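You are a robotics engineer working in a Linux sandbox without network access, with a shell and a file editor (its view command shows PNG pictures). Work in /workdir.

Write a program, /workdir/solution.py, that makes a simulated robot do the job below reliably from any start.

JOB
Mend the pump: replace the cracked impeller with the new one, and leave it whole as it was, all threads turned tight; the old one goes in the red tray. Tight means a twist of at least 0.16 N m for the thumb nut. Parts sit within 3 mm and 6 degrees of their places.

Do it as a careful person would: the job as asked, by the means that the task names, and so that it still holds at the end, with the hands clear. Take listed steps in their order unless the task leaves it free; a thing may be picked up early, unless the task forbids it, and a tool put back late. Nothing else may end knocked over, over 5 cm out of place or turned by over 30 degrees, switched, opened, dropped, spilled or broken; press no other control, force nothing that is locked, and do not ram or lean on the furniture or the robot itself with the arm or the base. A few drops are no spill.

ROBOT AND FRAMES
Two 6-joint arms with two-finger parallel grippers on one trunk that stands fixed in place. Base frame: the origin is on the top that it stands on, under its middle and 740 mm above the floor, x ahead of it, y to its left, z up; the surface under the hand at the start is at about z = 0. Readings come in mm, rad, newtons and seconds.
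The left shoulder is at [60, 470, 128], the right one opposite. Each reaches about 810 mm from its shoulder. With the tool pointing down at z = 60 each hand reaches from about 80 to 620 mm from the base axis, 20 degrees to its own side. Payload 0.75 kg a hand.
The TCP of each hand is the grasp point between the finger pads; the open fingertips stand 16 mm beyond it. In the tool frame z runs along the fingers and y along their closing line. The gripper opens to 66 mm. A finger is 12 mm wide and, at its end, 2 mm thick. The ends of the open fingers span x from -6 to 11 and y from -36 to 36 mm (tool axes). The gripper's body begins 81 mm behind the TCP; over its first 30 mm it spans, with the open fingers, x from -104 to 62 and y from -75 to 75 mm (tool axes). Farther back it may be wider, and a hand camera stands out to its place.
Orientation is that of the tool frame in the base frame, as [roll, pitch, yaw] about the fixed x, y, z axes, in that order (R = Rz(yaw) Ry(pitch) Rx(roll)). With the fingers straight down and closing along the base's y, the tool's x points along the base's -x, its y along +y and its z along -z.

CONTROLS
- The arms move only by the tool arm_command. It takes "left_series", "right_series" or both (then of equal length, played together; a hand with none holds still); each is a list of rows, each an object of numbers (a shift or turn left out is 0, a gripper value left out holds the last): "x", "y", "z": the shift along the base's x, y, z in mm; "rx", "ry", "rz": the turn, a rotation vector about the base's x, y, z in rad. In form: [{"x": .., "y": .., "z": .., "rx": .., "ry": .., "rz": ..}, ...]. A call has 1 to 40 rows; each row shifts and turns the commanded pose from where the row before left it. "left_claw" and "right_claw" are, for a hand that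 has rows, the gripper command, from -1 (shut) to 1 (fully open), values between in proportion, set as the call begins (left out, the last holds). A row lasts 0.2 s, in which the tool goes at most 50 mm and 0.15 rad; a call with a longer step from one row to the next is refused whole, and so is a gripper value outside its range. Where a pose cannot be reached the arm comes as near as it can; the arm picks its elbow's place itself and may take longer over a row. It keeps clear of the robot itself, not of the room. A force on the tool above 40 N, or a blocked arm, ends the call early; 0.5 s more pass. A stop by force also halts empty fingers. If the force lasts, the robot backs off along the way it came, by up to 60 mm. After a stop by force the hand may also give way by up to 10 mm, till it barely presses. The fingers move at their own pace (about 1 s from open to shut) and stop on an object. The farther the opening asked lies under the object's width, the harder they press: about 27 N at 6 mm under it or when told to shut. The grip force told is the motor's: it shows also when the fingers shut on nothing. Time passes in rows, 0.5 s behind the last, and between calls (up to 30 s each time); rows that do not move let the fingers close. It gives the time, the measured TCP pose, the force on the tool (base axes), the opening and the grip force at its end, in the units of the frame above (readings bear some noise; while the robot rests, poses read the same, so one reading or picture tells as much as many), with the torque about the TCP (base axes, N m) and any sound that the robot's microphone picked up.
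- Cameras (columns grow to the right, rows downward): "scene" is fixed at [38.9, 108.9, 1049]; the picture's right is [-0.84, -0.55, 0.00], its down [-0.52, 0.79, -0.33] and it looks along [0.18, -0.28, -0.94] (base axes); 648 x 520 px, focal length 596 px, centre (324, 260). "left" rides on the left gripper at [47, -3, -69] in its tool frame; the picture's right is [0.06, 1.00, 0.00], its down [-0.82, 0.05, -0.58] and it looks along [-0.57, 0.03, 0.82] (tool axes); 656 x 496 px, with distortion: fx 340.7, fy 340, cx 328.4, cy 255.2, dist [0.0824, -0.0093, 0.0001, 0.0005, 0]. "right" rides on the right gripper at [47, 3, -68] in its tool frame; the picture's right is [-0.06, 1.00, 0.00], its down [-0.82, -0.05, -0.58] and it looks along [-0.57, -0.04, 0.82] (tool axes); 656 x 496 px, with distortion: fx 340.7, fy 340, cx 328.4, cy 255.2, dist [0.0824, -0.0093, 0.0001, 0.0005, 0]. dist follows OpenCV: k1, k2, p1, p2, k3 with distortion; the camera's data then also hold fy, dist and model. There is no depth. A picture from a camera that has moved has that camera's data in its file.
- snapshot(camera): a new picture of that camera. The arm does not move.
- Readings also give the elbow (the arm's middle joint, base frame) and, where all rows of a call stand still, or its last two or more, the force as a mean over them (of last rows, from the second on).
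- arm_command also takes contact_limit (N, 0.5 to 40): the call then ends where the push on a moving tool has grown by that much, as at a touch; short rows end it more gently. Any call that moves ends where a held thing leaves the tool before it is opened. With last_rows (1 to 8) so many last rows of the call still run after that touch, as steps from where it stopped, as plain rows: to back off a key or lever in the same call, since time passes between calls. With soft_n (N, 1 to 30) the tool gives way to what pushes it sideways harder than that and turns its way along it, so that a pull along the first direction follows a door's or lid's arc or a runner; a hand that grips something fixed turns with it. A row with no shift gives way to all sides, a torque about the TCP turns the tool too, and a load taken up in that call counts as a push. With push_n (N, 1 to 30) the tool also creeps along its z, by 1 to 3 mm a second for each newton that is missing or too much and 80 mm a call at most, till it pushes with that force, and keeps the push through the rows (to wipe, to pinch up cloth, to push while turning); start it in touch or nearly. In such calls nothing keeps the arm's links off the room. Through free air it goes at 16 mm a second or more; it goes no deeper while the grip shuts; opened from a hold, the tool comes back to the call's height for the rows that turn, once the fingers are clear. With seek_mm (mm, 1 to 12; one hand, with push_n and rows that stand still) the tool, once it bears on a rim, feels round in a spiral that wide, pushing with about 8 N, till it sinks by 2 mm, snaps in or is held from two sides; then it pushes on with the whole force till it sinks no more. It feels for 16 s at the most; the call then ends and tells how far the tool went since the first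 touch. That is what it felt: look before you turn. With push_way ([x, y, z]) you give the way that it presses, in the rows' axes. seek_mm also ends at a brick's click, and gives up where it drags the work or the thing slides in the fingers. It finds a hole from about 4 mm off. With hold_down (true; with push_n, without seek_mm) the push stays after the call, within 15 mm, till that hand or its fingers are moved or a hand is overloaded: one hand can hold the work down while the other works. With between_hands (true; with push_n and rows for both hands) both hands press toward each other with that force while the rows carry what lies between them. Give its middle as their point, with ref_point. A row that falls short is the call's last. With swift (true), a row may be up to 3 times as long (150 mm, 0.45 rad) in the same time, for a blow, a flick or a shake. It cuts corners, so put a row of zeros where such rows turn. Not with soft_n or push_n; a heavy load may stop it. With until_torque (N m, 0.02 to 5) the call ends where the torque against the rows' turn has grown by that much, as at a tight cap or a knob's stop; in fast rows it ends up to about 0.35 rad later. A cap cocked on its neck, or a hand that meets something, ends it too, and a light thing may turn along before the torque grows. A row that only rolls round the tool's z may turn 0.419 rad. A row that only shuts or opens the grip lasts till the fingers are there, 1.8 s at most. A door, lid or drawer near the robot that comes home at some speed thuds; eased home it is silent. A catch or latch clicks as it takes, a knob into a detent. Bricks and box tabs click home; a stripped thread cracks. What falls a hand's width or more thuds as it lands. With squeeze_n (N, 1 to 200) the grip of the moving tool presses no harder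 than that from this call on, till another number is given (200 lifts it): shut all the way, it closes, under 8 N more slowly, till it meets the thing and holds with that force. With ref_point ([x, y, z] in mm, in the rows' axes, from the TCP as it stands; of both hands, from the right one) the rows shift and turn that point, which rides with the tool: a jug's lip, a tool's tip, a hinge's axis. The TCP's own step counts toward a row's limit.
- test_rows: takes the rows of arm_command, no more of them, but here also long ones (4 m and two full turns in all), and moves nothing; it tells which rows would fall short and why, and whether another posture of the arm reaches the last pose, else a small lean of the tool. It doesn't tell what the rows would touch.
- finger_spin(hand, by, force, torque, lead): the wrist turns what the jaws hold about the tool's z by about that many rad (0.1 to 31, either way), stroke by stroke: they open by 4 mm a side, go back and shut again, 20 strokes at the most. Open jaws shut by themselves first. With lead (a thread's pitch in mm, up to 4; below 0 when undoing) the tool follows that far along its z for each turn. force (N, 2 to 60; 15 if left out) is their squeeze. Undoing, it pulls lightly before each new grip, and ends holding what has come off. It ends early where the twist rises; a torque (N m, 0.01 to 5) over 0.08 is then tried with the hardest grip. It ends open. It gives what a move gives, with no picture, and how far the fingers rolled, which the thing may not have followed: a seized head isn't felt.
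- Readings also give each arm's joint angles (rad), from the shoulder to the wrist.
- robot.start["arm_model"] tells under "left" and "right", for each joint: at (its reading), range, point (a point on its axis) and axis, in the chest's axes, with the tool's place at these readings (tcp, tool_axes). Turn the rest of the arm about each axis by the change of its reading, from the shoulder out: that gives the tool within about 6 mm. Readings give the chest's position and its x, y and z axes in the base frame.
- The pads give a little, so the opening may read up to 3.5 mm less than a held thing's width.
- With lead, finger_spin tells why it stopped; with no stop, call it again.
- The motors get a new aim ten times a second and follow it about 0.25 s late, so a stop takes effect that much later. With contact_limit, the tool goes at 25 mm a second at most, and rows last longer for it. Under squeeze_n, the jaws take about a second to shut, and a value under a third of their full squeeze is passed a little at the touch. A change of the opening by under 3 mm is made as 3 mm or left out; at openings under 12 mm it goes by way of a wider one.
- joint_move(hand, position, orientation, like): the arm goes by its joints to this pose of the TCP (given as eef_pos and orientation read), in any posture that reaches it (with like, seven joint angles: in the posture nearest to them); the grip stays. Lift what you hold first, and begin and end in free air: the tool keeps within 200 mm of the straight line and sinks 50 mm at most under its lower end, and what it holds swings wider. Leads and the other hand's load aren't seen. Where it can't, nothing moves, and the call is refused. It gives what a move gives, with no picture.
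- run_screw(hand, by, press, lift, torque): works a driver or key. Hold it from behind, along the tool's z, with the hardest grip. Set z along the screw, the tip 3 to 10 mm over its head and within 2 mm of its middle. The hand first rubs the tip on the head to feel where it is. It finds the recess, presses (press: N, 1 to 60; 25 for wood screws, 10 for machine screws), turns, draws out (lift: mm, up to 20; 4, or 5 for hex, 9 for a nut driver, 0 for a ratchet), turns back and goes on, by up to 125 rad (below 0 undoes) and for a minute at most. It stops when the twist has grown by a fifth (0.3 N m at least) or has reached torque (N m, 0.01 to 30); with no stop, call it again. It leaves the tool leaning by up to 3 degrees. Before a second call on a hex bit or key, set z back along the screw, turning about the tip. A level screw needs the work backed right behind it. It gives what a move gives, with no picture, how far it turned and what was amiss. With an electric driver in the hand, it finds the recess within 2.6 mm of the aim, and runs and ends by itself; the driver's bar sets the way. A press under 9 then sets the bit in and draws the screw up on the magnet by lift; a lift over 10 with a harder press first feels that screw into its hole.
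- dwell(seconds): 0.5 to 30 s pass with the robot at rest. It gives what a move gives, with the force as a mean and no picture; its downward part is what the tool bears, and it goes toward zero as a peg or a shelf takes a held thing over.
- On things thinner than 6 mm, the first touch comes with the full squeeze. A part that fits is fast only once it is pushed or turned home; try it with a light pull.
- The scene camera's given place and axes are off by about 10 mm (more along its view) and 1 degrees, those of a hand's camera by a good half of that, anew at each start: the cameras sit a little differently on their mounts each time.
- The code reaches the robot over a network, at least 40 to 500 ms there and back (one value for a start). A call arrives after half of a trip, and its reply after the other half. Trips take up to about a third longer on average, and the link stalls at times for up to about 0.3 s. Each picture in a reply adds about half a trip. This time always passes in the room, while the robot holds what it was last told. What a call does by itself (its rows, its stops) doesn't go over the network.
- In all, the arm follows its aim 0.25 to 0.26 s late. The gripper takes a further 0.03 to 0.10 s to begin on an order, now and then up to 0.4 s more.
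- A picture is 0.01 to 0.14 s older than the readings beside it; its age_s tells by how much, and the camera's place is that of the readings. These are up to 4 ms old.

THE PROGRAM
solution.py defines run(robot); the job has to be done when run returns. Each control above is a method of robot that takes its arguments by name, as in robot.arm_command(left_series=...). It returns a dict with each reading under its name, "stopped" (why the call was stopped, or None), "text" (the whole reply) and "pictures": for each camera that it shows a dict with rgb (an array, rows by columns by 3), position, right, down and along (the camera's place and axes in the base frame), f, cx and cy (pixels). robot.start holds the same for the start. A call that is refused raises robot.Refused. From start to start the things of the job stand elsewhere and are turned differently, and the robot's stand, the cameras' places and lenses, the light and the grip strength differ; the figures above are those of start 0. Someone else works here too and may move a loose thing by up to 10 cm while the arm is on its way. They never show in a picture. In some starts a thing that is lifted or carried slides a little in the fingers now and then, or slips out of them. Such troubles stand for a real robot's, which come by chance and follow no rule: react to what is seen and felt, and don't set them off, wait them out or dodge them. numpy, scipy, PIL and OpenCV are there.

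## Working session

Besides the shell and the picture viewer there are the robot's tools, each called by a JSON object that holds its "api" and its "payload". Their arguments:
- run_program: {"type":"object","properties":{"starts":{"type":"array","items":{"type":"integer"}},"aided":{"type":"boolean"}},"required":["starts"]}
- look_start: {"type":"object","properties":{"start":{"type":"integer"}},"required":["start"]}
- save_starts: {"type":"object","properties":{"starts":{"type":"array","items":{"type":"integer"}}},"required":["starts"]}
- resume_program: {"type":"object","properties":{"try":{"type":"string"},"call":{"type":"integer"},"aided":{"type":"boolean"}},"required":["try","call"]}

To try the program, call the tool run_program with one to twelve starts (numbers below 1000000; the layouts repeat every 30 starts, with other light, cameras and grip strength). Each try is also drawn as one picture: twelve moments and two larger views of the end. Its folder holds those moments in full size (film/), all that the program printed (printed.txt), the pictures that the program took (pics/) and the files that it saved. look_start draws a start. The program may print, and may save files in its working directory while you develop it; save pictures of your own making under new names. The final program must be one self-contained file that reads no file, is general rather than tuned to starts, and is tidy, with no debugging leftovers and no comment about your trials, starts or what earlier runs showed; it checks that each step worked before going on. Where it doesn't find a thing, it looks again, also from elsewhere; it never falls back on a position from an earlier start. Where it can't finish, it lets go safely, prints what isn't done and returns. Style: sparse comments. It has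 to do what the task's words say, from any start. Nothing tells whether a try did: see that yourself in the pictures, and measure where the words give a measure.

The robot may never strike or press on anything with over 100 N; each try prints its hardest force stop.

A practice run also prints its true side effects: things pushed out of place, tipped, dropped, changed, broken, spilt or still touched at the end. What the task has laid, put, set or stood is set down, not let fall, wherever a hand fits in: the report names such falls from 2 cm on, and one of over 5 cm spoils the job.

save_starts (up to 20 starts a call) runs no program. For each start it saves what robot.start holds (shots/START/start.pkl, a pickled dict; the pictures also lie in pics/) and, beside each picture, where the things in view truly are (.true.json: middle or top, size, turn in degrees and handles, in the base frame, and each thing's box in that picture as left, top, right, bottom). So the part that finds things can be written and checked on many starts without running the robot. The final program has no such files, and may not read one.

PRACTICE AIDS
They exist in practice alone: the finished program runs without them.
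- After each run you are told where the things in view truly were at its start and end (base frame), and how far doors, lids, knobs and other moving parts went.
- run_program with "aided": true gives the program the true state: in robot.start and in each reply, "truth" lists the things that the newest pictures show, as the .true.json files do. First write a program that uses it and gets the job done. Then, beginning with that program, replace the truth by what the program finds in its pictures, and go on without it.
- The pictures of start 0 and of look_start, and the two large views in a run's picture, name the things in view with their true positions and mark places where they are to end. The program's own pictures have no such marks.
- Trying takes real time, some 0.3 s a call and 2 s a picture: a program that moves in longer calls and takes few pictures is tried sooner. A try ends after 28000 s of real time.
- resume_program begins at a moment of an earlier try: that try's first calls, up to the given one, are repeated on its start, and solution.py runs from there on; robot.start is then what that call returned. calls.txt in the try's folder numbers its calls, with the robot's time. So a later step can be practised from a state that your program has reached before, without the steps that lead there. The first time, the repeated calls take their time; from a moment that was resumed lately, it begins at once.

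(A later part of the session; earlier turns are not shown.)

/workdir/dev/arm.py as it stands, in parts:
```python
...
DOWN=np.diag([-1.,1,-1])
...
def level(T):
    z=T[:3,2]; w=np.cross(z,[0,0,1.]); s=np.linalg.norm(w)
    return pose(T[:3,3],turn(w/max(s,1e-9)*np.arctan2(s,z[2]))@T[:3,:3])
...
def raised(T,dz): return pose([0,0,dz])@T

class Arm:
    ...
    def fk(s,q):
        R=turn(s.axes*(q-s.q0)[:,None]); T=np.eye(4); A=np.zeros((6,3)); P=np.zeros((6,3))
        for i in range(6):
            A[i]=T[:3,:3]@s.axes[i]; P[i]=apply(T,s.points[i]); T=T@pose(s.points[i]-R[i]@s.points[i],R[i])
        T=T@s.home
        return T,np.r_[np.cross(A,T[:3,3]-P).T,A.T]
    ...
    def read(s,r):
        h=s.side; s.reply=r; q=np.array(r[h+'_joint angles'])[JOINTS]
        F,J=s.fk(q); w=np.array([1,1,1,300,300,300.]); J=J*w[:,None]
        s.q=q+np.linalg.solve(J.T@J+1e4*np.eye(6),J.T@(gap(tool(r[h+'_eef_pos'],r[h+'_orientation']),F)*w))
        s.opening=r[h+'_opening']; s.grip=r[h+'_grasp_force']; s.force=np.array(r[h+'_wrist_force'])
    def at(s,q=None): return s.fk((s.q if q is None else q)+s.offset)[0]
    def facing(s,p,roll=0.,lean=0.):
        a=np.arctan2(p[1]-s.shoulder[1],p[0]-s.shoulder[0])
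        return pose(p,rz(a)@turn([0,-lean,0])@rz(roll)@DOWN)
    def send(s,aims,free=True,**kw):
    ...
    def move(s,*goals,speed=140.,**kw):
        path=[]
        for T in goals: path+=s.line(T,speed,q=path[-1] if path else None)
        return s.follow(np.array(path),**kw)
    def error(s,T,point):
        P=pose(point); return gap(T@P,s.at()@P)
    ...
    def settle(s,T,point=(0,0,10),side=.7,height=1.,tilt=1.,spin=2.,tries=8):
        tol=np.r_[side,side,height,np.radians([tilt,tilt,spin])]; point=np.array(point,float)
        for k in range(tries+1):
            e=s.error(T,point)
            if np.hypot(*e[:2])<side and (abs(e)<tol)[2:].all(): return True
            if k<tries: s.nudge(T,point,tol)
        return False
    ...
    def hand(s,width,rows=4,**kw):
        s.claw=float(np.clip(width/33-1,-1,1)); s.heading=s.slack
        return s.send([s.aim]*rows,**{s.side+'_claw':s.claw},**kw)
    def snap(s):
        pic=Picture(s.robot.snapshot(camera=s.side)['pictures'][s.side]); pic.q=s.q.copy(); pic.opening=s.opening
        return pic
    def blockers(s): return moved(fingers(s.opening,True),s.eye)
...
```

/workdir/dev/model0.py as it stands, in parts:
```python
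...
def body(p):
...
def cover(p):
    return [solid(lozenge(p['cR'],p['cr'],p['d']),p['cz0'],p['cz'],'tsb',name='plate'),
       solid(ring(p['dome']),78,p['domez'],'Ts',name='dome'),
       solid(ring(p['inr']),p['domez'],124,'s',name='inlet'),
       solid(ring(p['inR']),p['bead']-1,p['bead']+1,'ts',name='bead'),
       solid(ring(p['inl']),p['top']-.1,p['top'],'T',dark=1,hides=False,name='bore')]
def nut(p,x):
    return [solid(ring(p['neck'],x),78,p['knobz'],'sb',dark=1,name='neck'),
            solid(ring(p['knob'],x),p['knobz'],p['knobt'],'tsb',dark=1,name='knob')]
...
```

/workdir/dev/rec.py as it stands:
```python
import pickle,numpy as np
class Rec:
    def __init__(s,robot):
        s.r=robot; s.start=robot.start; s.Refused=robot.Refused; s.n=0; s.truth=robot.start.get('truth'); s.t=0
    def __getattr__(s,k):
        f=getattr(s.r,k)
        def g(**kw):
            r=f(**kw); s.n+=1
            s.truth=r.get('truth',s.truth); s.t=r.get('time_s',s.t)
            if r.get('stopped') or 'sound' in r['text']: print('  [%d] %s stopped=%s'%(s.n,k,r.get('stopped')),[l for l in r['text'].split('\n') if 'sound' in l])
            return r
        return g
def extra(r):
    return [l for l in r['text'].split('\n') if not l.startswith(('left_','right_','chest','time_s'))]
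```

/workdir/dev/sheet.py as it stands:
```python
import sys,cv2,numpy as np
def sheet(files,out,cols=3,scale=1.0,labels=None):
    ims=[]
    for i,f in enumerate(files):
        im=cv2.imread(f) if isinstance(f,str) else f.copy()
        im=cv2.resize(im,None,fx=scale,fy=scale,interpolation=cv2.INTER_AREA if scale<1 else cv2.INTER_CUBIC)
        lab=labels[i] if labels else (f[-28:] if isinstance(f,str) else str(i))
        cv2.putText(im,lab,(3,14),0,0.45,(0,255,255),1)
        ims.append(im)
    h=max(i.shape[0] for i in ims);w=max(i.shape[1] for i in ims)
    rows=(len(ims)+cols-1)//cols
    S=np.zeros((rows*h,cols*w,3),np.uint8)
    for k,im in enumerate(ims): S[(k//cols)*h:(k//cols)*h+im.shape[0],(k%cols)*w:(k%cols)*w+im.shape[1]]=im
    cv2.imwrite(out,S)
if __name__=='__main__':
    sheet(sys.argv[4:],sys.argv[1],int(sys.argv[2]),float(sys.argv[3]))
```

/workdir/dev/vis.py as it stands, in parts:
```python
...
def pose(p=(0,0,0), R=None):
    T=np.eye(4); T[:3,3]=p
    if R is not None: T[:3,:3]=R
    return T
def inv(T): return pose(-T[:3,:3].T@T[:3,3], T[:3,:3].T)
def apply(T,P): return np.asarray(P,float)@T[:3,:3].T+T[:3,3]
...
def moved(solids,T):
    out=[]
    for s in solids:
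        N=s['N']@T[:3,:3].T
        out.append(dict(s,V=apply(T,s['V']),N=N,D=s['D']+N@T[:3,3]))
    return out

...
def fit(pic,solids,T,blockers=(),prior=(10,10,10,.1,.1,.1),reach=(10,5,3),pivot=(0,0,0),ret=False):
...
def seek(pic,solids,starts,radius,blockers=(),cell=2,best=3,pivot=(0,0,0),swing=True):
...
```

```bash
cd /workdir; cut -c1-210 runs/008_start3/printed.txt | sed 's/, (\[23.*//' | head -64
```

```text
1 0  0.69 0.7 rel [-0.21  0.02  0.38] knob in hand [-0.43 -0.01  8.22] tilt [ 0.2  -0.66] | [([207.0, 58.0, 49.0], -49.0), ([169.0, 94.0, 94.0], -49.0)
   roll [  -0.13   -0.09    0.06   -0.06   -0.07 -157.51] 35.4 0.0 [ 1.  -3.8  0.4] [0.07, 0.06, 0.0]
3 25 open 0.9 0.72 rel [ 0.05 -0.01  0.37] knob in hand [-0.57  0.79  8.51] tilt [0.25 0.04] | [([207.0, 59.0, 49.0], -49.0), ([169.0, 95.0, 93.0], -49.0)
   roll [  0.11  -0.11   0.     0.01  -0.04 319.11] 25.5 32.7 [-0.6 -1.4 -0.3] [0.02, -0.32, -0.01]
5 30 shut 0.85 0.71 rel [-0.16  0.12  0.31] knob in hand [-0.57 -0.01  8.59] tilt [ 0.14 -0.1 ] | [([207.0, 59.0, 49.0], -49.0), ([169.0, 95.0, 95.0], -89.0)
   roll [  -0.09   -0.12   -0.      0.11    0.14 -319.94] 35.4 0.0 [ 0.2 -1.8 -1.1] [-0.06, -0.01, -0.02]
7 35 open 0.8 0.71 rel [0.11 0.02 0.94] knob in hand [-0.1   0.38  9.15] tilt [0.46 0.25] | [([207.0, 59.0, 49.0], -49.0), ([169.0, 95.0, 94.0], -89.0)
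   roll [ -0.01  -0.13   0.05  -0.01  -0.03 319.81] 25.2 32.4 [ 0.4 -1.5  0.8] [0.18, -0.32, -0.03]
9 40 shut 0.85 0.8 rel [-0.1   0.06  1.04] knob in hand [-0.29 -0.03  9.26] tilt [0.43 0.08] | [([207.0, 59.0, 49.0], -50.0), ([169.0, 95.0, 95.0], -128.0)
   roll [  -0.01   -0.04   -0.04   -0.11   -0.01 -319.38] 35.4 0.0 [ 0.2 -0.6 -1.1] [-0.06, -0.02, 0.01]
11 46 open 0.76 0.75 rel [0.08 0.06 1.78] knob in hand [-0.39  0.57  9.71] tilt [0.72 0.24] | [([207.0, 59.0, 49.0], -50.0), ([169.0, 95.0, 95.0], -128.0)
   roll [  0.01  -0.11  -0.1    0.05   0.09 319.52] 25.5 32.1 [-0.1 -2.   0.7] [0.1, -0.22, -0.02]
13 51 shut 0.85 0.77 rel [-0.04  0.03  2.02] knob in hand [-0.91 -0.02  9.75] tilt [ 0.46 -0.24] | [([207.0, 59.0, 49.0], -50.0), ([169.0, 95.0, 96.0], -168.0)
   roll [   0.06   -0.07    0.09   -0.19   -0.28 -319.34] 35.4 0.0 [ 1.2 -3.6  1. ] [0.07, 0.01, 0.02]
15 56 open 0.77 0.73 rel [0.1  0.04 2.64] knob in hand [-1.15  0.27  9.77] tilt [1.05 0.27] | [([207.0, 59.0, 49.0], -50.0), ([169.0, 95.0, 96.0], -168.0)
   roll [ -0.04  -0.07  -0.08   0.25   0.32 319.22] 25.5 32.7 [-0.6 -3.2  0.9] [0.19, -0.28, -0.01]
17 61 shut 0.84 0.71 rel [-0.09  0.05  2.83] knob in hand [-1.08 -0.01  9.78] tilt [ 0.59 -0.22] | [([207.0, 59.0, 49.0], -50.0), ([169.0, 95.0, 97.0], 151.0)
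   roll [  -0.03    0.      0.01   -0.23   -0.23 -318.96] 35.4 0.1 [-0.3 -1.7  0.1] [0.1, 0.0, 0.02]
19 66 open 0.78 0.75 rel [0.11 0.03 3.55] knob in hand [-1.58  0.46  9.88] tilt [1.16 0.41] | [([206.0, 59.0, 49.0], -50.0), ([169.0, 95.0, 97.0], 151.0)
   fix [-1.32  1.   -0.89] [ 0.84 -0.22  0.  ]
22 69 fixed 0.85 0.75 rel [ 0.04 -0.01  3.69] knob in hand [-0.85  0.33  9.54] tilt [0.72 0.39] | [([206.0, 59.0, 49.0], -50.0), ([169.0, 95.0, 97.0], 151.0)
   roll [  0.06  -0.23  -0.01   0.04  -0.05 319.18] 25.5 32.4 [-0.3 -1.9 -0.1] [0.14, -0.23, -0.01]
24 75 shut 0.87 0.76 rel [-0.01  0.    3.92] knob in hand [-0.94 -0.02  9.58] tilt [ 0.51 -0.69] | [([206.0, 58.0, 49.0], -50.0), ([169.0, 95.0, 99.0], 111.0)
   roll [  -0.06   -0.14    0.01   -0.3    -0.28 -319.43] 35.4 0.1 [ 0.4 -2.7 -0.5] [0.05, -0.01, 0.01]
26 80 open 0.81 0.76 rel [ 0.03 -0.02  4.33] knob in hand [-1.89  1.91 10.99] tilt [1.36 0.39] | [([206.0, 58.0, 49.0], -50.0), ([168.0, 94.0, 98.0], 111.0)
   fix [-2.57  0.38 -2.  ] [ 1.3  -0.07 -0.  ]
35 91 fixed 0.79 0.74 rel [-0.01 -0.    4.4 ] knob in hand [0.99 0.13 9.8 ] tilt [0.67 0.41] | [([206.0, 58.0, 49.0], -50.0), ([168.0, 94.0, 98.0], 111.0)
   roll [ -0.05  -0.25   0.01   0.15   0.72 319.35] 25.5 32.7 [-2.1 -0.1  1. ] [0.21, -0.3, -0.06]
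37 96 shut 0.85 0.78 rel [-0.1   0.09  4.48] knob in hand [ 0.8  -0.   10.45] tilt [ 0.17 -0.01] | [([203.0, 59.0, 49.0], -52.0), ([167.0, 96.0, 99.0], 72.0)
   roll [  -0.12   -0.14   -0.04   -0.15   -0.3  -319.18] 35.4 0.1 [ 0.9 -3.   0.8] [0.1, -0.03, -0.02]
39 101 open 0.78 0.72 rel [0.07 0.01 5.26] knob in hand [-1.12  2.35 11.53] tilt [0.93 0.29] | [([202.0, 58.0, 49.0], -52.0), ([166.0, 96.0, 99.0], 73.0)
   fix [-2.49 -0.51 -2.5 ] [ 0.78 -0.42  0.  ]
41 104 fixed 0.83 0.72 rel [ 0.05 -0.04  5.43] knob in hand [0.03 0.03 8.71] tilt [0.43 0.24] | [([202.0, 58.0, 49.0], -52.0), ([166.0, 96.0, 99.0], 73.0)
   roll [ -0.05   0.02  -0.08   0.08   0.08 319.48] 25.2 32.7 [0.5 2.5 4.3] [0.01, -0.09, -0.01]
43 109 shut 0.84 0.74 rel [ 0.18 -0.08  5.81] knob in hand [-0.11 -0.01  8.25] tilt [0.39 0.04] | [([202.0, 58.0, 49.0], -51.0), ([166.0, 96.0, 100.0], 32.0)
   roll [   0.15    0.36    0.06   -0.18   -0.2  -319.65] 35.4 0.1 [-0.2 -0.1  1.4] [-0.06, -0.08, -0.01]
45 114 open 0.86 0.66 rel [ 0.24 -0.07  6.15] knob in hand [-0.12 -0.37  5.72] tilt [0.23 0.03] | [([202.0, 58.0, 49.0], -51.0), ([166.0, 96.0, 99.0], 32.0)
   fix [0.26 0.56 3.28] [ 0.22 -0.47 -0.  ]
49 119 fixed 0.87 0.7 rel [ 0.22 -0.03  6.27] knob in hand [0.15 0.38 8.53] tilt [0.38 0.11] | [([202.0, 58.0, 49.0], -51.0), ([166.0, 96.0, 99.0], 32.0)
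   roll [ -0.02   0.33  -0.31   0.27   0.48 319.52] 25.5 33.2 [1.  0.1 9.9] [0.08, 0.05, -0.03]
51 124 shut 0.85 0.72 rel [-0.07  0.05  5.96] knob in hand [ 0.36 -0.01  8.5 ] tilt [0.22 0.3 ] | [([202.0, 58.0, 49.0], -51.0), ([166.0, 95.0, 100.0], -11.0)
   roll [   0.2     0.2     0.32   -0.14   -0.09 -319.18] 35.4 0.1 [0.8 0.8 0.6] [0.1, 0.02, -0.02]
53 129 open 0.81 0.7 rel [ 0.09 -0.04  6.15] knob in hand [ 2.03 -0.18  5.1 ] tilt [-0.31 -0.  ] | [([202.0, 58.0, 49.0], -51.0), ([166.0, 96.0, 99.0], -11.0)
   fix [ 1.47 -1.52  3.87] [-0.48 -0.73 -0.  ]
62 140 fixed 0.88 0.71 rel [ 0.   -0.1   6.16] knob in hand [-1.34  0.63 10.78] tilt [1.06 0.49] | [([202.0, 58.0, 49.0], -51.0), ([166.0, 96.0, 99.0], -11.0)
   roll [ -0.01  -0.21   0.04   0.48  -0.04 319.48] 25.5 32.3 [ 0.3 -3.2  0.3] [0.01, 0.04, 0.0]
64 146 shut 0.78 0.78 rel [-0.14  0.11  6.22] knob in hand [-1.31 -0.04 10.94] tilt [ 1.58 -0.15] | [([202.0, 58.0, 49.0], -51.0), ([166.0, 96.0, 100.0], -51.0)
   roll [   0.     -0.09   -0.08   -0.54   -0.17 -319.69] 35.4 0.1 [ 0.4 -2.6 -0.1] [0.06, 0.01, -0.02]
66 151 open 0.86 0.75 rel [0.06 0.12 6.29] knob in hand [-2.2   0.19 12.82] tilt [1.54 0.45] | [([202.0, 58.0, 49.0], -51.0), ([166.0, 96.0, 99.0], -51.0)
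   fix [-1.48  1.58 -3.86] [ 1.53 -0.09 -0.  ]
68 153 fixed 0.86 0.7 rel [-0.02  0.12  6.22] knob in hand [0.21 0.39 9.09] tilt [0.47 0.1 ] | [([202.0, 58.0, 49.0], -51.0), ([166.0, 96.0, 99.0], -51.0)
   roll [  0.13   0.47  -0.57  -0.09   0.7  319.78] 25.5 32.5 [ 1.4 -0.1 10.5] [0.09, 0.07, -0.01]
70 159 shut 0.84 0.71 rel [0.22 0.19 6.  ] knob in hand [ 0.36 -0.04  8.86] tilt [0.11 0.14] | [([202.0, 58.0, 49.0], -51.0), ([166.0, 95.0, 99.0], -91.0)
   roll [   0.08    0.2     0.35    0.09   -0.07 -319.55] 35.4 0.0 [-0.7  0.3  0.4] [0.09, -0.01, -0.02]
72 164 open 0.85 0.72 rel [0.37 0.03 6.32] knob in hand [ 1.88 -0.22  5.63] tilt [-0.41 -0.1 ] | [([202.0, 58.0, 49.0], -51.0), ([166.0, 95.0, 99.0], -91.0)
   fix [ 1.17 -1.17  3.35] [-0.47 -0.74  0.  ]
76 169 fixed 0.85 0.72 rel [ 0.37 -0.    6.48] knob in hand [0.15 0.2  9.25] tilt [0.52 0.3 ] | [([202.0, 58.0, 49.0], -51.0), ([166.0, 95.0, 99.0], -91.0)
   roll [ -0.26  -0.14   0.01   0.32   0.07 320.07] 25.5 32.4 [ 0.8 -0.3 -0.6] [0.05, 0.04, 0.02]
78 174 shut 0.86 0.75 rel [0.04 0.13 6.46] knob in hand [-0.07 -0.03  9.57] tilt [0.79 0.12] | [([202.0, 58.0, 49.0], -51.0), ([166.0, 95.0, 100.0], -130.0)
   roll [   0.13   -0.06   -0.11   -0.6    -0.22 -319.19] 35.4 0.1 [ 0.4 -3.6  0. ] [0.12, 0.03, 0.0]
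80 180 open 0.85 0.75 rel [0.32 0.02 6.55] knob in hand [-1.2   0.76 11.09] tilt [1.05 0.17] | [([202.0, 58.0, 49.0], -51.0), ([166.0, 95.0, 99.0], -129.0)
   fix [-1.45  0.75 -2.09] [ 1.   -0.06 -0.  ]
83 183 fixed 0.83 0.75 rel [ 0.32 -0.01  6.63] knob in hand [ 0.35 -0.54  8.48] tilt [0.58 0.08] | [([202.0, 58.0, 49.0], -51.0), ([166.0, 95.0, 99.0], -129.0)
   roll [ -0.09  -0.16  -0.01   0.26  -0.01 319.46] 25.2 32.3 [ 0.7 -1.8 -0.7] [0.14, 0.07, 0.04]
```

```bash
cd /workdir && head -20 runs/008_start3/calls.txt; tail -3 runs/008_start3/calls.txt; ls runs/008_start3; cat > solution.py <<'E'
import sys,pickle,time;sys.path.insert(0,'/workdir/dev')
from arm import *
from model0 import *
from rec import *
np.set_printoptions(precision=2,suppress=True,linewidth=190)
P=pickle.load(open('/workdir/dev/par.pkl','rb'))
def run(robot):
    robot=Rec(robot); st=pickle.load(open('/workdir/runs/008_start3/state85.pkl','rb')); PICS=[]
    L,R=[Arm.__new__(Arm) for _ in 'LR']; L.__dict__.update(st['L'],robot=robot); R.__dict__.update(st['R'],robot=robot)
    a=L; pump=st['pump']; h=0.
    def save(): pickle.dump(dict(L={k:v for k,v in L.__dict__.items() if k!='robot'},R={k:v for k,v in R.__dict__.items() if k!='robot'},pump=pump,h=h),open('state%d.pkl'%robot.n,'wb'))
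    def tr(*names): return [(t['name'][-5:],t['centre'],t['yaw'],t['tilt']) for t in robot.truth if any(n in t['name'] for n in names)]
    def keep(tag,T=None):
        pic=a.snap() if T is None else T[0]
        PICS.append(dict(pic=pic,T=None if T is None else T[1],eye=a.eye,op=a.opening,tag=tag,at=a.at(),truth=robot.truth,pump=pump)); pickle.dump(PICS,open('pics.pkl','wb'))
        print(robot.n,'%.0f'%robot.t,tag,a.at()[:3,3],a.opening,a.force,tr('nut','drain','cover','cap'))
    def look(S,tag='',x=None):
        nonlocal pump,h
        pic=a.snap(); B=a.blockers(); T=a.eye@inv(a.at())@pump
        if x: S=S+moved(nut(P,x),pose([0,0,h]))
        c=[T]+[x[1] for x in seek(pic,S,[T],40,B,best=2)]
        T,sc,o=max([fit(pic,S,T1,B,reach=(12,8,5,3,3),pivot=(x or 0,0,100)) for T1 in c],key=lambda r:r[1])
        if x:
            N,s2,_=fit(pic,nut(P,0),T@pose([x,0,h]),B,prior=(3,3,3,.003,.003,.003),reach=(8,4,3),pivot=(0,0,100))
            rel=apply(inv(T)@N,[0,0,100])-[x,0,100]; h=rel[2]
            print('   h',h,'knob in hand',apply(inv(a.eye)@N,[0,0,102]),'tilt',np.degrees((inv(a.eye)@T)[:2,2]))
        if sc>.5: pump=a.at()@inv(a.eye)@T
        keep(tag+' %.2f'%sc,(pic,T))
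    def roll(to,width):
        d=to-a.aim[5]; n=int(abs(d)/.41)+1; z=-a.fk(a.aim)[0][:3,2]*d/n
        r=robot.arm_command(left_series=[dict(x=0.)]*2+[dict(rx=z[0],ry=z[1],rz=z[2])]*n,left_claw=width/33-1)
        q=a.q.copy(); a.read(r); a.aim[5]=to; a.slack-=np.r_[(a.q-q)[:5],0]
        print('   roll',np.degrees(a.q-q),a.opening,a.grip)
    def relax():
        q=a.q.copy(); a.send([a.aim-a.slack],free=False); print('   relax',np.degrees(a.q-q))
    def over(p):
        return pose(p,level(a.at()@pose(R=DOWN))[:3,:3]@DOWN)
    def park(p):
        G=a.facing(p); a.move(a.facing([p[0],p[1],165])); a.move(raised(G,25),rest=1); a.settle(raised(G,25),side=2,height=2); keep('over spot')
        a.move(G,speed=30); keep('down')
        a.move(raised(G,-5),speed=30); keep('pressed')
        a.hand(40); a.move(raised(G,30),speed=60); keep('let go'); a.move(a.facing([p[0],p[1],165]))
    S=body(P)+cover(P)
    G=a.at(); a.move(raised(G,12),speed=30); look(S+nut(P,52),'lift12')
    a.move(raised(G,50),speed=60); look(S+nut(P,52),'lift50')
    roll(0,18); look(S+nut(P,52),'lift50')
    park([335,95,33]); save()
    G=a.facing(apply(pump,[52,0,111])); a.move(raised(G,54)); roll(-2.8,35); a.move(over(raised(G,24)[:3,3]),speed=80); look(S,'above',52)
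    G=over(apply(pump,[52,0,111])); a.move(G,speed=50); a.settle(G); relax()
    for k in range(8):
        look(S,'open',52)
        G=over(apply(pump,[52,0,111+h])); e=a.error(G,(0,0,10))
        if np.hypot(*e[:2])>1.5 or abs(e[2])>2.5: print('   fix',e[:3],np.degrees(e[3:])); a.settle(G,side=1); relax()
        roll(2.8,18)
        if k<7: roll(-2.8,35)
    G=a.at(); a.move(raised(G,50),speed=60); roll(0,18); look(S,'lift50')
    park([335,45,33]); save()
    for r in(0,1.5,-1.5):
        a.move(a.facing(apply(pump,[0,0,165]),r),rest=1); look(S,'bare')
    save()
E
```

```text
1 2.2 s joint_move
2 3.9 s joint_move
3 4.3 s snapshot
4 7.2 s arm_command
5 7.6 s snapshot
6 9.9 s arm_command
7 10.2 s snapshot
8 12.2 s arm_command
9 13.5 s arm_command
10 13.8 s snapshot
11 16.0 s arm_command
12 17.3 s arm_command
13 17.6 s snapshot
14 20.4 s arm_command
15 20.8 s snapshot
16 21.3 s snapshot
17 24.7 s arm_command
18 25.1 s snapshot
19 29.9 s arm_command
20 30.2 s snapshot
98 183.3 s snapshot
99 188.3 s arm_command
100 188.6 s snapshot
calls.txt
film
film.png
pics
pics.pkl
printed.txt
solution.py
state13.pkl
state17.pkl
state24.pkl
state37.pkl
state43.pkl
state5.pkl
state51.pkl
state64.pkl
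state70.pkl
state78.pkl
state85.pkl
state9.pkl
```

```bash
cd /workdir && sed -i "s/robot=Rec(robot); st=/robot=Rec(robot); robot.n=100; st=/" solution.py
```

```text
(no output)
```

{"api": "resume_program", "payload": {"try": "008_start3", "call": 100, "aided": true}}

```text
start 3: the program ran to its end; ended at 350 s after 77 calls; force stops 0; side effects: none; picture: runs/009_start3/film.png
truly, at the start (base frame, mm): drain pump middle [207.0, 58.0, 49.0], turned -49.0 degrees; new impeller middle [206.0, 281.0, 20.0], turned -162.0 degrees; pump cover middle [203.0, 55.0, 100.0], turned -49.0 degrees; shaft cap middle [203.0, 55.0, 96.0], turned -49.0 degrees; thumb nut middle [169.0, 94.0, 93.0], turned -49.0 degrees; thumb nut middle [237.0, 15.0, 93.0], turned -49.0 degrees; red tray top [169.0, -221.0, 4.0], turned -51.0 degrees; pump leaflet middle [555.0, -123.0, 133.0], turned -89.0 degrees; small red t-shirt middle [396.0, 254.0, 11.0], its own corners (two of the hem, then the upper outer ends) [[505.0, 281.0, 12.0], [505.0, 207.0, 8.0], [426.0, 188.0, 9.0], [424.0, 319.0, 11.0]], the middle of its top edge [508.0, 259.0, 8.0], 27% lying open; spares tray middle [206.0, 281.0, 7.0], turned -72.0 degrees; red tray middle [169.0, -221.0, 7.0], turned -51.0 degrees
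truly, at the end (base frame, mm): drain pump middle [202.0, 58.0, 49.0], turned -51.0 degrees; pump cover middle [197.0, 55.0, 100.0], turned -52.0 degrees; shaft cap middle [198.0, 55.0, 96.0], turned -51.0 degrees; thumb nut middle [349.0, 93.0, 16.0], turned 50.0 degrees; thumb nut middle [352.0, 44.0, 16.0], turned -159.0 degrees; red tray top [169.0, -221.0, 4.0], turned -51.0 degrees; red tray middle [169.0, -221.0, 7.0], turned -51.0 degrees; spares tray middle [206.0, 281.0, 7.0], turned -72.0 degrees; small red t-shirt middle [396.0, 254.0, 11.0], its own corners (two of the hem, then the upper outer ends) [[505.0, 281.0, 12.0], [505.0, 207.0, 8.0], [426.0, 188.0, 9.0], [424.0, 319.0, 11.0]], the middle of its top edge [508.0, 259.0, 8.0], 27% lying open; pump leaflet middle [555.0, -123.0, 133.0], turned -89.0 degrees
7] 25.2 31.9
   roll [   0.25    0.01    0.07   -0.35   -0.25 -319.81] 35.4 0.1
   h 5.389048212112982 knob in hand [-0.33 -0.65  7.79] tilt [ 0.73 -0.12]
156 304 open 0.72 [217.09  16.36 116.56] 35.4 [ 1.2 -2.4  1. ] [(' pump', [202.0, 58.0, 49.0], -51.0, 0), ('cover', [197.0, 55.0, 100.0], -52.0, 0), ('b nut', [349.0, 93.0, 16.0], 50.0, 0), ('b nut', [230.0, 14.0, 99.0], 29.0, 0)]
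   roll [ -0.29  -0.03  -0.1    0.57   0.13 320.14] 25.2 32.5
   roll [   0.18   -0.18   -1.45   -0.42    1.74 -159.3 ] 25.2 32.5
160 315 lift50 0.81 [217.57  17.66 174.87] 25.2 [-0.9  3.1 -1.7] [(' pump', [202.0, 58.0, 49.0], -51.0, 0), ('cover', [197.0, 55.0, 100.0], -52.0, 0), ('t cap', [198.0, 55.0, 96.0], -51.0, 0), ('b nut', [349.0, 93.0, 16.0], 50.0, 0), ('b nut', [230.0, 15.0, 158.0], -172.0, 1)]
163 320 over spot [333.72  44.38  57.62] 25.2 [ 0.3 -1.1  1.3] [(' pump', [202.0, 58.0, 49.0], -51.0, 0), ('cover', [197.0, 55.0, 100.0], -52.0, 0), ('b nut', [349.0, 93.0, 16.0], 50.0, 0), ('b nut', [347.0, 44.0, 40.0], -160.0, 1)]
165 323 down [337.73  46.99  32.82] 25.2 [ 0.5 -0.4 11. ] [(' pump', [202.0, 58.0, 49.0], -51.0, 0), ('cover', [197.0, 55.0, 100.0], -52.0, 0), ('b nut', [349.0, 93.0, 16.0], 50.0, 0), ('b nut', [352.0, 46.0, 16.0], -159.0, 2)]
167 325 pressed [337.74  44.94  32.42] 25.5 [ 2.9  2.4 15.9] [(' pump', [202.0, 58.0, 49.0], -51.0, 0), ('cover', [197.0, 55.0, 100.0], -52.0, 0), ('b nut', [349.0, 93.0, 16.0], 50.0, 0), ('b nut', [352.0, 44.0, 16.0], -159.0, 0)]
170 329 let go [333.58  44.62  58.42] 40.3 [ 0.1  0.1 -3.6] [(' pump', [202.0, 58.0, 49.0], -51.0, 0), ('cover', [197.0, 55.0, 100.0], -52.0, 0), ('b nut', [349.0, 93.0, 16.0], 50.0, 0), ('b nut', [352.0, 44.0, 16.0], -159.0, 0)]
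173 335 bare 0.80 [183.41  58.09 165.87] 40.3 [ 1.1 -0.8 -0.7] [(' pump', [202.0, 58.0, 49.0], -51.0, 0), ('cover', [197.0, 55.0, 100.0], -52.0, 0), ('t cap', [198.0, 55.0, 96.0], -51.0, 0), ('b nut', [349.0, 93.0, 16.0], 50.0, 0), ('b nut', [352.0, 44.0, 16.0], -159.0, 0)]
175 340 bare 0.84 [183.53  56.61 168.  ] 40.3 [-0.5 -1.6  1. ] [(' pump', [202.0, 58.0, 49.0], -51.0, 0), ('cover', [197.0, 55.0, 100.0], -52.0, 0), ('t cap', [198.0, 55.0, 96.0], -51.0, 0), ('b nut', [349.0, 93.0, 16.0], 50.0, 0), ('b nut', [352.0, 44.0, 16.0], -159.0, 0)]
177 350 bare 0.80 [184.66  59.42 164.73] 40.3 [ 0.8 -1.1 -1.7] [(' pump', [202.0, 58.0, 49.0], -51.0, 0), ('cover', [197.0, 55.0, 100.0], -52.0, 0), ('t cap', [198.0, 55.0, 96.0], -51.0, 0), ('b nut', [352.0, 44.0, 16.0], -159.0, 0)]
```

```bash
cd /workdir; cut -c1-250 runs/009_start3/printed.txt | sed "s/'b nut'/N/g; s/\.0\b//g" 
```

```text
102 190 lift12 0.83 [153.34  99.43 131.09] 25.2 [ 0.2 -0.6 -2. ] [(' pump', [201, 58, 49], -52, 0), ('cover', [197, 55, 100], -52, 0), ('t cap', [197, 55, 96], -52, 0), (N, [165, 95, 114], -170, 1), (N, [22
104 193 lift50 0.82 [153.83  99.56 167.58] 25.2 [-0.6  0.3 -2.7] [(' pump', [201, 58, 49], -52, 0), ('cover', [197, 55, 100], -52, 0), ('t cap', [197, 55, 96], -52, 0), (N, [165, 95, 152], -170, 1), (N, [22
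   roll [   0.08   -0.15   -0.69   -0.33    1.05 -159.06] 25.2 31.9
106 196 lift50 0.61 [154.19 100.16 172.17] 25.2 [ 0.1 -0.8 -1. ] [(' pump', [201, 58, 49], -52, 0), ('cover', [197, 55, 100], -52, 0), (N, [165, 96, 155], 30, 2), (N, [229, 14, 93], -52, 0)]
111 205 over spot [334.74  94.57  58.84] 25.2 [ 0.1  0.2 -2.3] [(' pump', [201, 58, 49], -52, 0), ('cover', [197, 55, 100], -52, 0), (N, [348, 93, 41], 50, 1), (N, [229, 14, 93], -52, 0)]
113 208 down [334.19  94.41  33.52] 25.2 [ 0.9 -1.1  2.2] [(' pump', [201, 58, 49], -52, 0), ('cover', [197, 55, 100], -52, 0), (N, [348, 94, 16], 50, 1), (N, [229, 14, 93], -52, 0)]
115 210 pressed [334.91  93.89  33.11] 25.2 [-2.   1.  13.8] [(' pump', [201, 58, 49], -52, 0), ('cover', [197, 55, 100], -52, 0), (N, [349, 93, 16], 50, 1), (N, [229, 14, 93], -52, 0)]
118 214 let go [333.41  96.71  57.61] 40.3 [-0.2  0.2 -1.9] [(' pump', [201, 58, 49], -52, 0), ('cover', [197, 55, 100], -52, 0), (N, [349, 93, 16], 50, 0), (N, [229, 14, 93], -52, 0)]
   roll [   0.12    0.24   -0.19    0.02   -0.46 -158.88] 35.4 0.1
   h 0.38355650378554174 knob in hand [-0.23  2.52 29.83] tilt [ 1.6  -0.29]
123 224 above 0.73 [217.92  18.57 132.78] 35.4 [ 1.1 -0.3  0.8] [(' pump', [201, 58, 49], -52, 0), ('cover', [197, 55, 100], -52, 0), (N, [349, 93, 16], 50, 0), (N, [229, 14, 93], -52, 0)]
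   relax [ 0.   -0.04  0.08  0.03  0.06 -0.01]
   h 0.264622501599888 knob in hand [0.81 0.34 9.1 ] tilt [ 1.33 -0.53]
129 231 open 0.72 [216.17  17.58 112.31] 35.4 [-0.1  0.7 -2. ] [(' pump', [201, 58, 49], -52, 0), ('cover', [197, 55, 100], -52, 0), (N, [349, 93, 16], 50, 0), (N, [229, 14, 93], -52, 0)]
   roll [ -0.04   0.1   -0.39   0.39   0.31 319.65] 25.5 32
   roll [   0.16    0.     -0.07   -0.5    -0.1  -319.63] 35.4 0
   h 0.9124010545972681 knob in hand [-0.12  0.74  9.98] tilt [ 1.22 -0.51]
132 240 open 0.74 [216.01  16.18 113.83] 35.4 [ 1.1 -3.9  0.5] [(' pump', [201, 57, 49], -53, 0), ('cover', [197, 54, 100], -53, 0), (N, [349, 93, 16], 50, 0), (N, [228, 13, 94], -92, 0)]
   roll [ -0.29  -0.01  -0.19   0.39   0.32 319.65] 25.5 31.9
   roll [   0.28   -0.02    0.29   -0.49   -0.46 -319.41] 35.4 0
   h 1.742342214630213 knob in hand [ 0.24 -0.79  8.74] tilt [ 1.13 -0.64]
135 250 open 0.70 [216.44  16.27 113.61] 35.4 [ 0.1 -3.1  0.6] [(' pump', [202, 58, 49], -52, 0), ('cover', [198, 55, 100], -52, 0), (N, [349, 93, 16], 50, 0), (N, [230, 14, 95], -132, 0)]
   roll [ -0.34  -0.01  -0.21   0.4    0.33 319.48] 25.5 33
   roll [   0.3    -0.     -0.     -0.37   -0.12 -319.19] 35.4 0
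   h 2.235454499954457 knob in hand [ 0.2  -1.35  9.32] tilt [ 1.07 -0.65]
138 259 open 0.69 [216.75  16.12 114.78] 35.4 [ 1.5 -1.9 -0.2] [(' pump', [202, 58, 49], -51, 0), ('cover', [198, 55, 100], -51, 0), (N, [349, 93, 16], 50, 0), (N, [231, 14, 96], -171, 0)]
   roll [ -0.19  -0.05  -0.02   0.39   0.14 319.18] 25.2 32.4
   roll [   0.23   -0.03    0.18   -0.6    -0.25 -319.03] 35.4 0
   h 3.187450976540404 knob in hand [-0.22  0.34  8.3 ] tilt [ 1.2  -0.75]
141 268 open 0.66 [216.96  16.51 114.67] 35.4 [ 0.8 -1.7 -0.5] [(' pump', [201, 58, 49], -52, 0), ('cover', [197, 55, 100], -52, 0), (N, [349, 93, 16], 50, 0), (N, [229, 14, 97], 148, 0)]
   roll [ -0.39  -0.01  -0.13   0.75   0.14 319.3 ] 25.5 32.6
   roll [   0.43   -0.04    0.05   -0.45   -0.12 -319.85] 35.4 0.1
   h 3.8935307154782635 knob in hand [ 0.25 -1.8   8.35] tilt [ 1.06 -0.51]
144 278 open 0.66 [215.78  15.76 115.48] 35.4 [ 2.1 -2.7  0.3] [(' pump', [202, 58, 49], -52, 0), ('cover', [198, 55, 100], -52, 0), (N, [349, 93, 16], 50, 0), (N, [230, 14, 98], 108, 0)]
   fix [1.43 1.15 0.65] [0.7  0.53 0.  ]
   relax [-0.02  0.01  0.   -0.09  0.03 -0.4 ]
   roll [ -0.26   0.08  -0.27   0.34   0.34 319.98] 25.5 32.4
   roll [   0.37    0.04    0.1    -0.62   -0.26 -319.12] 35.4 0.1
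   h 4.988998629399987 knob in hand [ 0.25 -0.52  8.34] tilt [ 0.53 -0.49]
153 295 open 0.66 [217.74  16.41 116.53] 35.4 [-0.5 -0.2 -0.4] [(' pump', [203, 58, 49], -51, 0), ('cover', [198, 54, 100], -51, 0), (N, [349, 93, 16], 50, 0), (N, [231, 14, 99], 68, 0)]
   roll [ -0.25  -0.    -0.09   0.52   0.32 319.37] 25.2 31.9
   roll [   0.25    0.01    0.07   -0.35   -0.25 -319.81] 35.4 0.1
   h 5.389048212112982 knob in hand [-0.33 -0.65  7.79] tilt [ 0.73 -0.12]
156 304 open 0.72 [217.09  16.36 116.56] 35.4 [ 1.2 -2.4  1. ] [(' pump', [202, 58, 49], -51, 0), ('cover', [197, 55, 100], -52, 0), (N, [349, 93, 16], 50, 0), (N, [230, 14, 99], 29, 0)]
   roll [ -0.29  -0.03  -0.1    0.57   0.13 320.14] 25.2 32.5
   roll [   0.18   -0.18   -1.45   -0.42    1.74 -159.3 ] 25.2 32.5
160 315 lift50 0.81 [217.57  17.66 174.87] 25.2 [-0.9  3.1 -1.7] [(' pump', [202, 58, 49], -51, 0), ('cover', [197, 55, 100], -52, 0), ('t cap', [198, 55, 96], -51, 0), (N, [349, 93, 16], 50, 0), (N, [230
163 320 over spot [333.72  44.38  57.62] 25.2 [ 0.3 -1.1  1.3] [(' pump', [202, 58, 49], -51, 0), ('cover', [197, 55, 100], -52, 0), (N, [349, 93, 16], 50, 0), (N, [347, 44, 40], -160, 1)]
165 323 down [337.73  46.99  32.82] 25.2 [ 0.5 -0.4 11. ] [(' pump', [202, 58, 49], -51, 0), ('cover', [197, 55, 100], -52, 0), (N, [349, 93, 16], 50, 0), (N, [352, 46, 16], -159, 2)]
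167 325 pressed [337.74  44.94  32.42] 25.5 [ 2.9  2.4 15.9] [(' pump', [202, 58, 49], -51, 0), ('cover', [197, 55, 100], -52, 0), (N, [349, 93, 16], 50, 0), (N, [352, 44, 16], -159, 0)]
170 329 let go [333.58  44.62  58.42] 40.3 [ 0.1  0.1 -3.6] [(' pump', [202, 58, 49], -51, 0), ('cover', [197, 55, 100], -52, 0), (N, [349, 93, 16], 50, 0), (N, [352, 44, 16], -159, 0)]
173 335 bare 0.80 [183.41  58.09 165.87] 40.3 [ 1.1 -0.8 -0.7] [(' pump', [202, 58, 49], -51, 0), ('cover', [197, 55, 100], -52, 0), ('t cap', [198, 55, 96], -51, 0), (N, [349, 93, 16], 50, 0), (N, [352, 
175 340 bare 0.84 [183.53  56.61 168.  ] 40.3 [-0.5 -1.6  1. ] [(' pump', [202, 58, 49], -51, 0), ('cover', [197, 55, 100], -52, 0), ('t cap', [198, 55, 96], -51, 0), (N, [349, 93, 16], 50, 0), (N, [352, 
177 350 bare 0.80 [184.66  59.42 164.73] 40.3 [ 0.8 -1.1 -1.7] [(' pump', [202, 58, 49], -51, 0), ('cover', [197, 55, 100], -52, 0), ('t cap', [198, 55, 96], -51, 0), (N, [352, 44, 16], -159, 0)]
```

```bash
cd /workdir && cat > dev/pv.py <<'E'
import sys,pickle;sys.path.insert(0,'/workdir/dev')
from sheet import *
run=sys.argv[1]; P=pickle.load(open(f'/workdir/runs/{run}/pics.pkl','rb'))
if len(sys.argv)==2: print([(i,p['tag']) for i,p in enumerate(P)]); sys.exit()
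cols,scale=int(sys.argv[2]),float(sys.argv[3]); idx=[int(i) for i in sys.argv[4:]] or range(len(P))
sheet([P[i]['pic'].rgb[:,:,::-1] for i in idx],'/workdir/dev/a.png',cols,scale,['%d %s'%(i,P[i]['tag']) for i in idx])
E
python dev/pv.py 009_start3; python dev/pv.py 009_start3 3 0.8 0 1 2 3 6 16 21 22 23
```

```text
[(0, 'lift12 0.83'), (1, 'lift50 0.82'), (2, 'lift50 0.61'), (3, 'over spot'), (4, 'down'), (5, 'pressed'), (6, 'let go'), (7, 'above 0.73'), (8, 'open 0.72'), (9, 'open 0.74'), (10, 'open 0.70'), (11, 'open 0.69'), (12, 'open 0.66'), (13, 'open 0.66'), (14, 'open 0.66'), (15, 'open 0.72'), (16, 'lift50 0.81'), (17, 'over spot'), (18, 'down'), (19, 'pressed'), (20, 'let go'), (21, 'bare 0.80'), (22, 'bare 0.84'), (23, 'bare 0.80')]
```

View /workdir/dev/a.png

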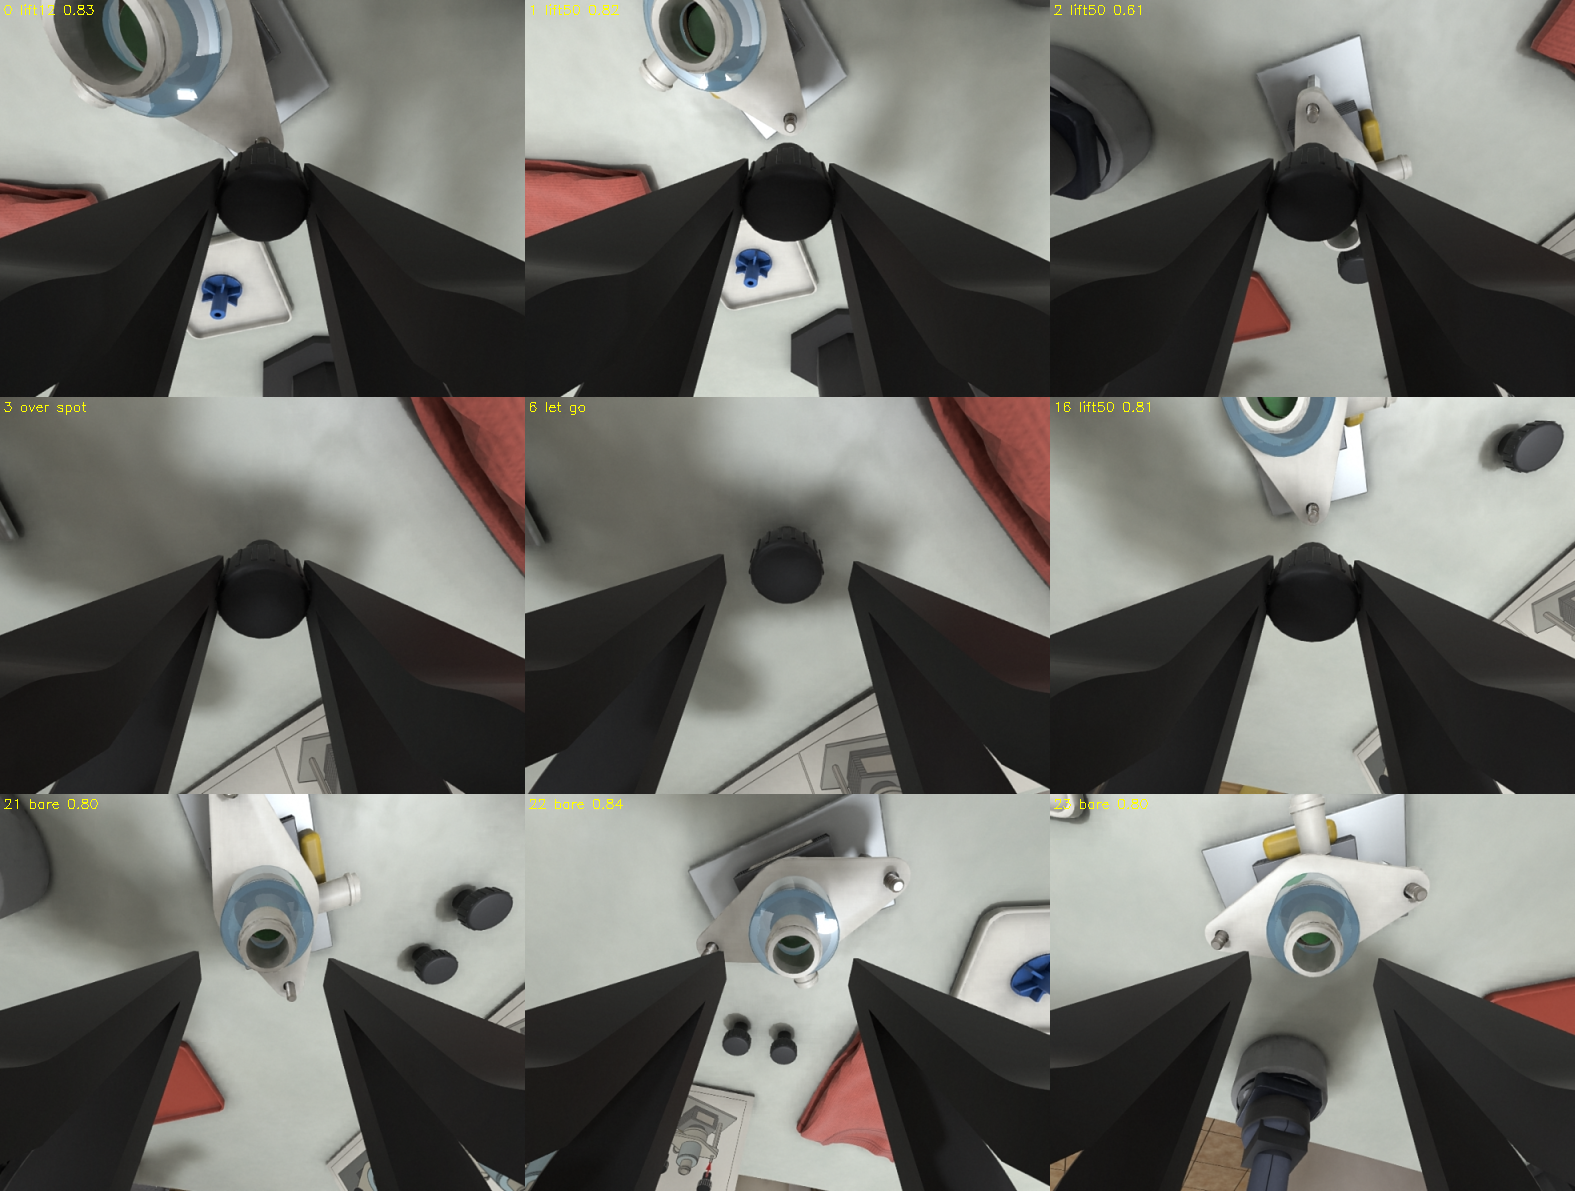

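```bash
cd /workdir && python - <<'E'
s=open('solution.py').read()
head=s[:s.index("    S=body(P)+cover(P)\n")]
head=head.replace("robot.n=100","robot.n=177").replace("008_start3/state85","009_start3/state177")
head=head.replace("[(t['name'][-5:],t['centre'],t['yaw'],t['tilt']) for t in robot.truth if any(n in t['name'] for n in names)]","' '.join('%s%s/%d/%d'%(t['name'][:7],[int(v) for v in t['centre']],t['yaw'],t['tilt']) for t in robot.truth if any(n in t['name'] for n in names))").replace("tr('nut','drain','cover','cap')","tr('drain','cover','cap','impeller')")
open('dev/head.py','w').write(head)
open('solution.py','w').write(head+'''    S=body(P)+cover(P)
    a.move(a.facing(apply(pump,[0,0,160]),-.7),rest=1); look(S,'above')
    G=over(apply(pump,[0,0,129])); a.move(G,speed=50); a.settle(G); look(S,'at inlet')
    a.hand(0); G=a.at(); a.move(raised(G,20),speed=30); keep('cover 20'); a.move(raised(G,55),speed=60); keep('cover 55')
    G=a.facing([75,170,57]); a.move(raised(G,125)); a.move(raised(G,20)); keep('over spot'); a.move(raised(G,-3),speed=30); keep('down')
    a.hand(40); a.move(raised(G,40)); keep('let go'); a.move(raised(G,100)); keep('let go')
    S=body(P)
    for r,z in((0,165),(1.5,140),(-1.5,140),(-.7,130)):
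        a.move(a.facing(apply(pump,[0,0,z]),r),rest=1); look(S,'open')
    save()
    G=over(apply(pump,[0,0,107])); a.move(G,speed=50); a.settle(G); look(S,'at cap'); a.hand(0); look(S,'cap gripped'); save()
    G=a.at(); 
    for dz in(3,6,9,12,16):
        a.move(raised(G,dz),speed=15); keep('pull %d'%dz); save()
        t={t['name']:t for t in robot.truth}
        if t['drain pump']['centre'][2]>55: a.move(G,speed=15); keep('back'); break
''')
E
```

```text
(no output)
```

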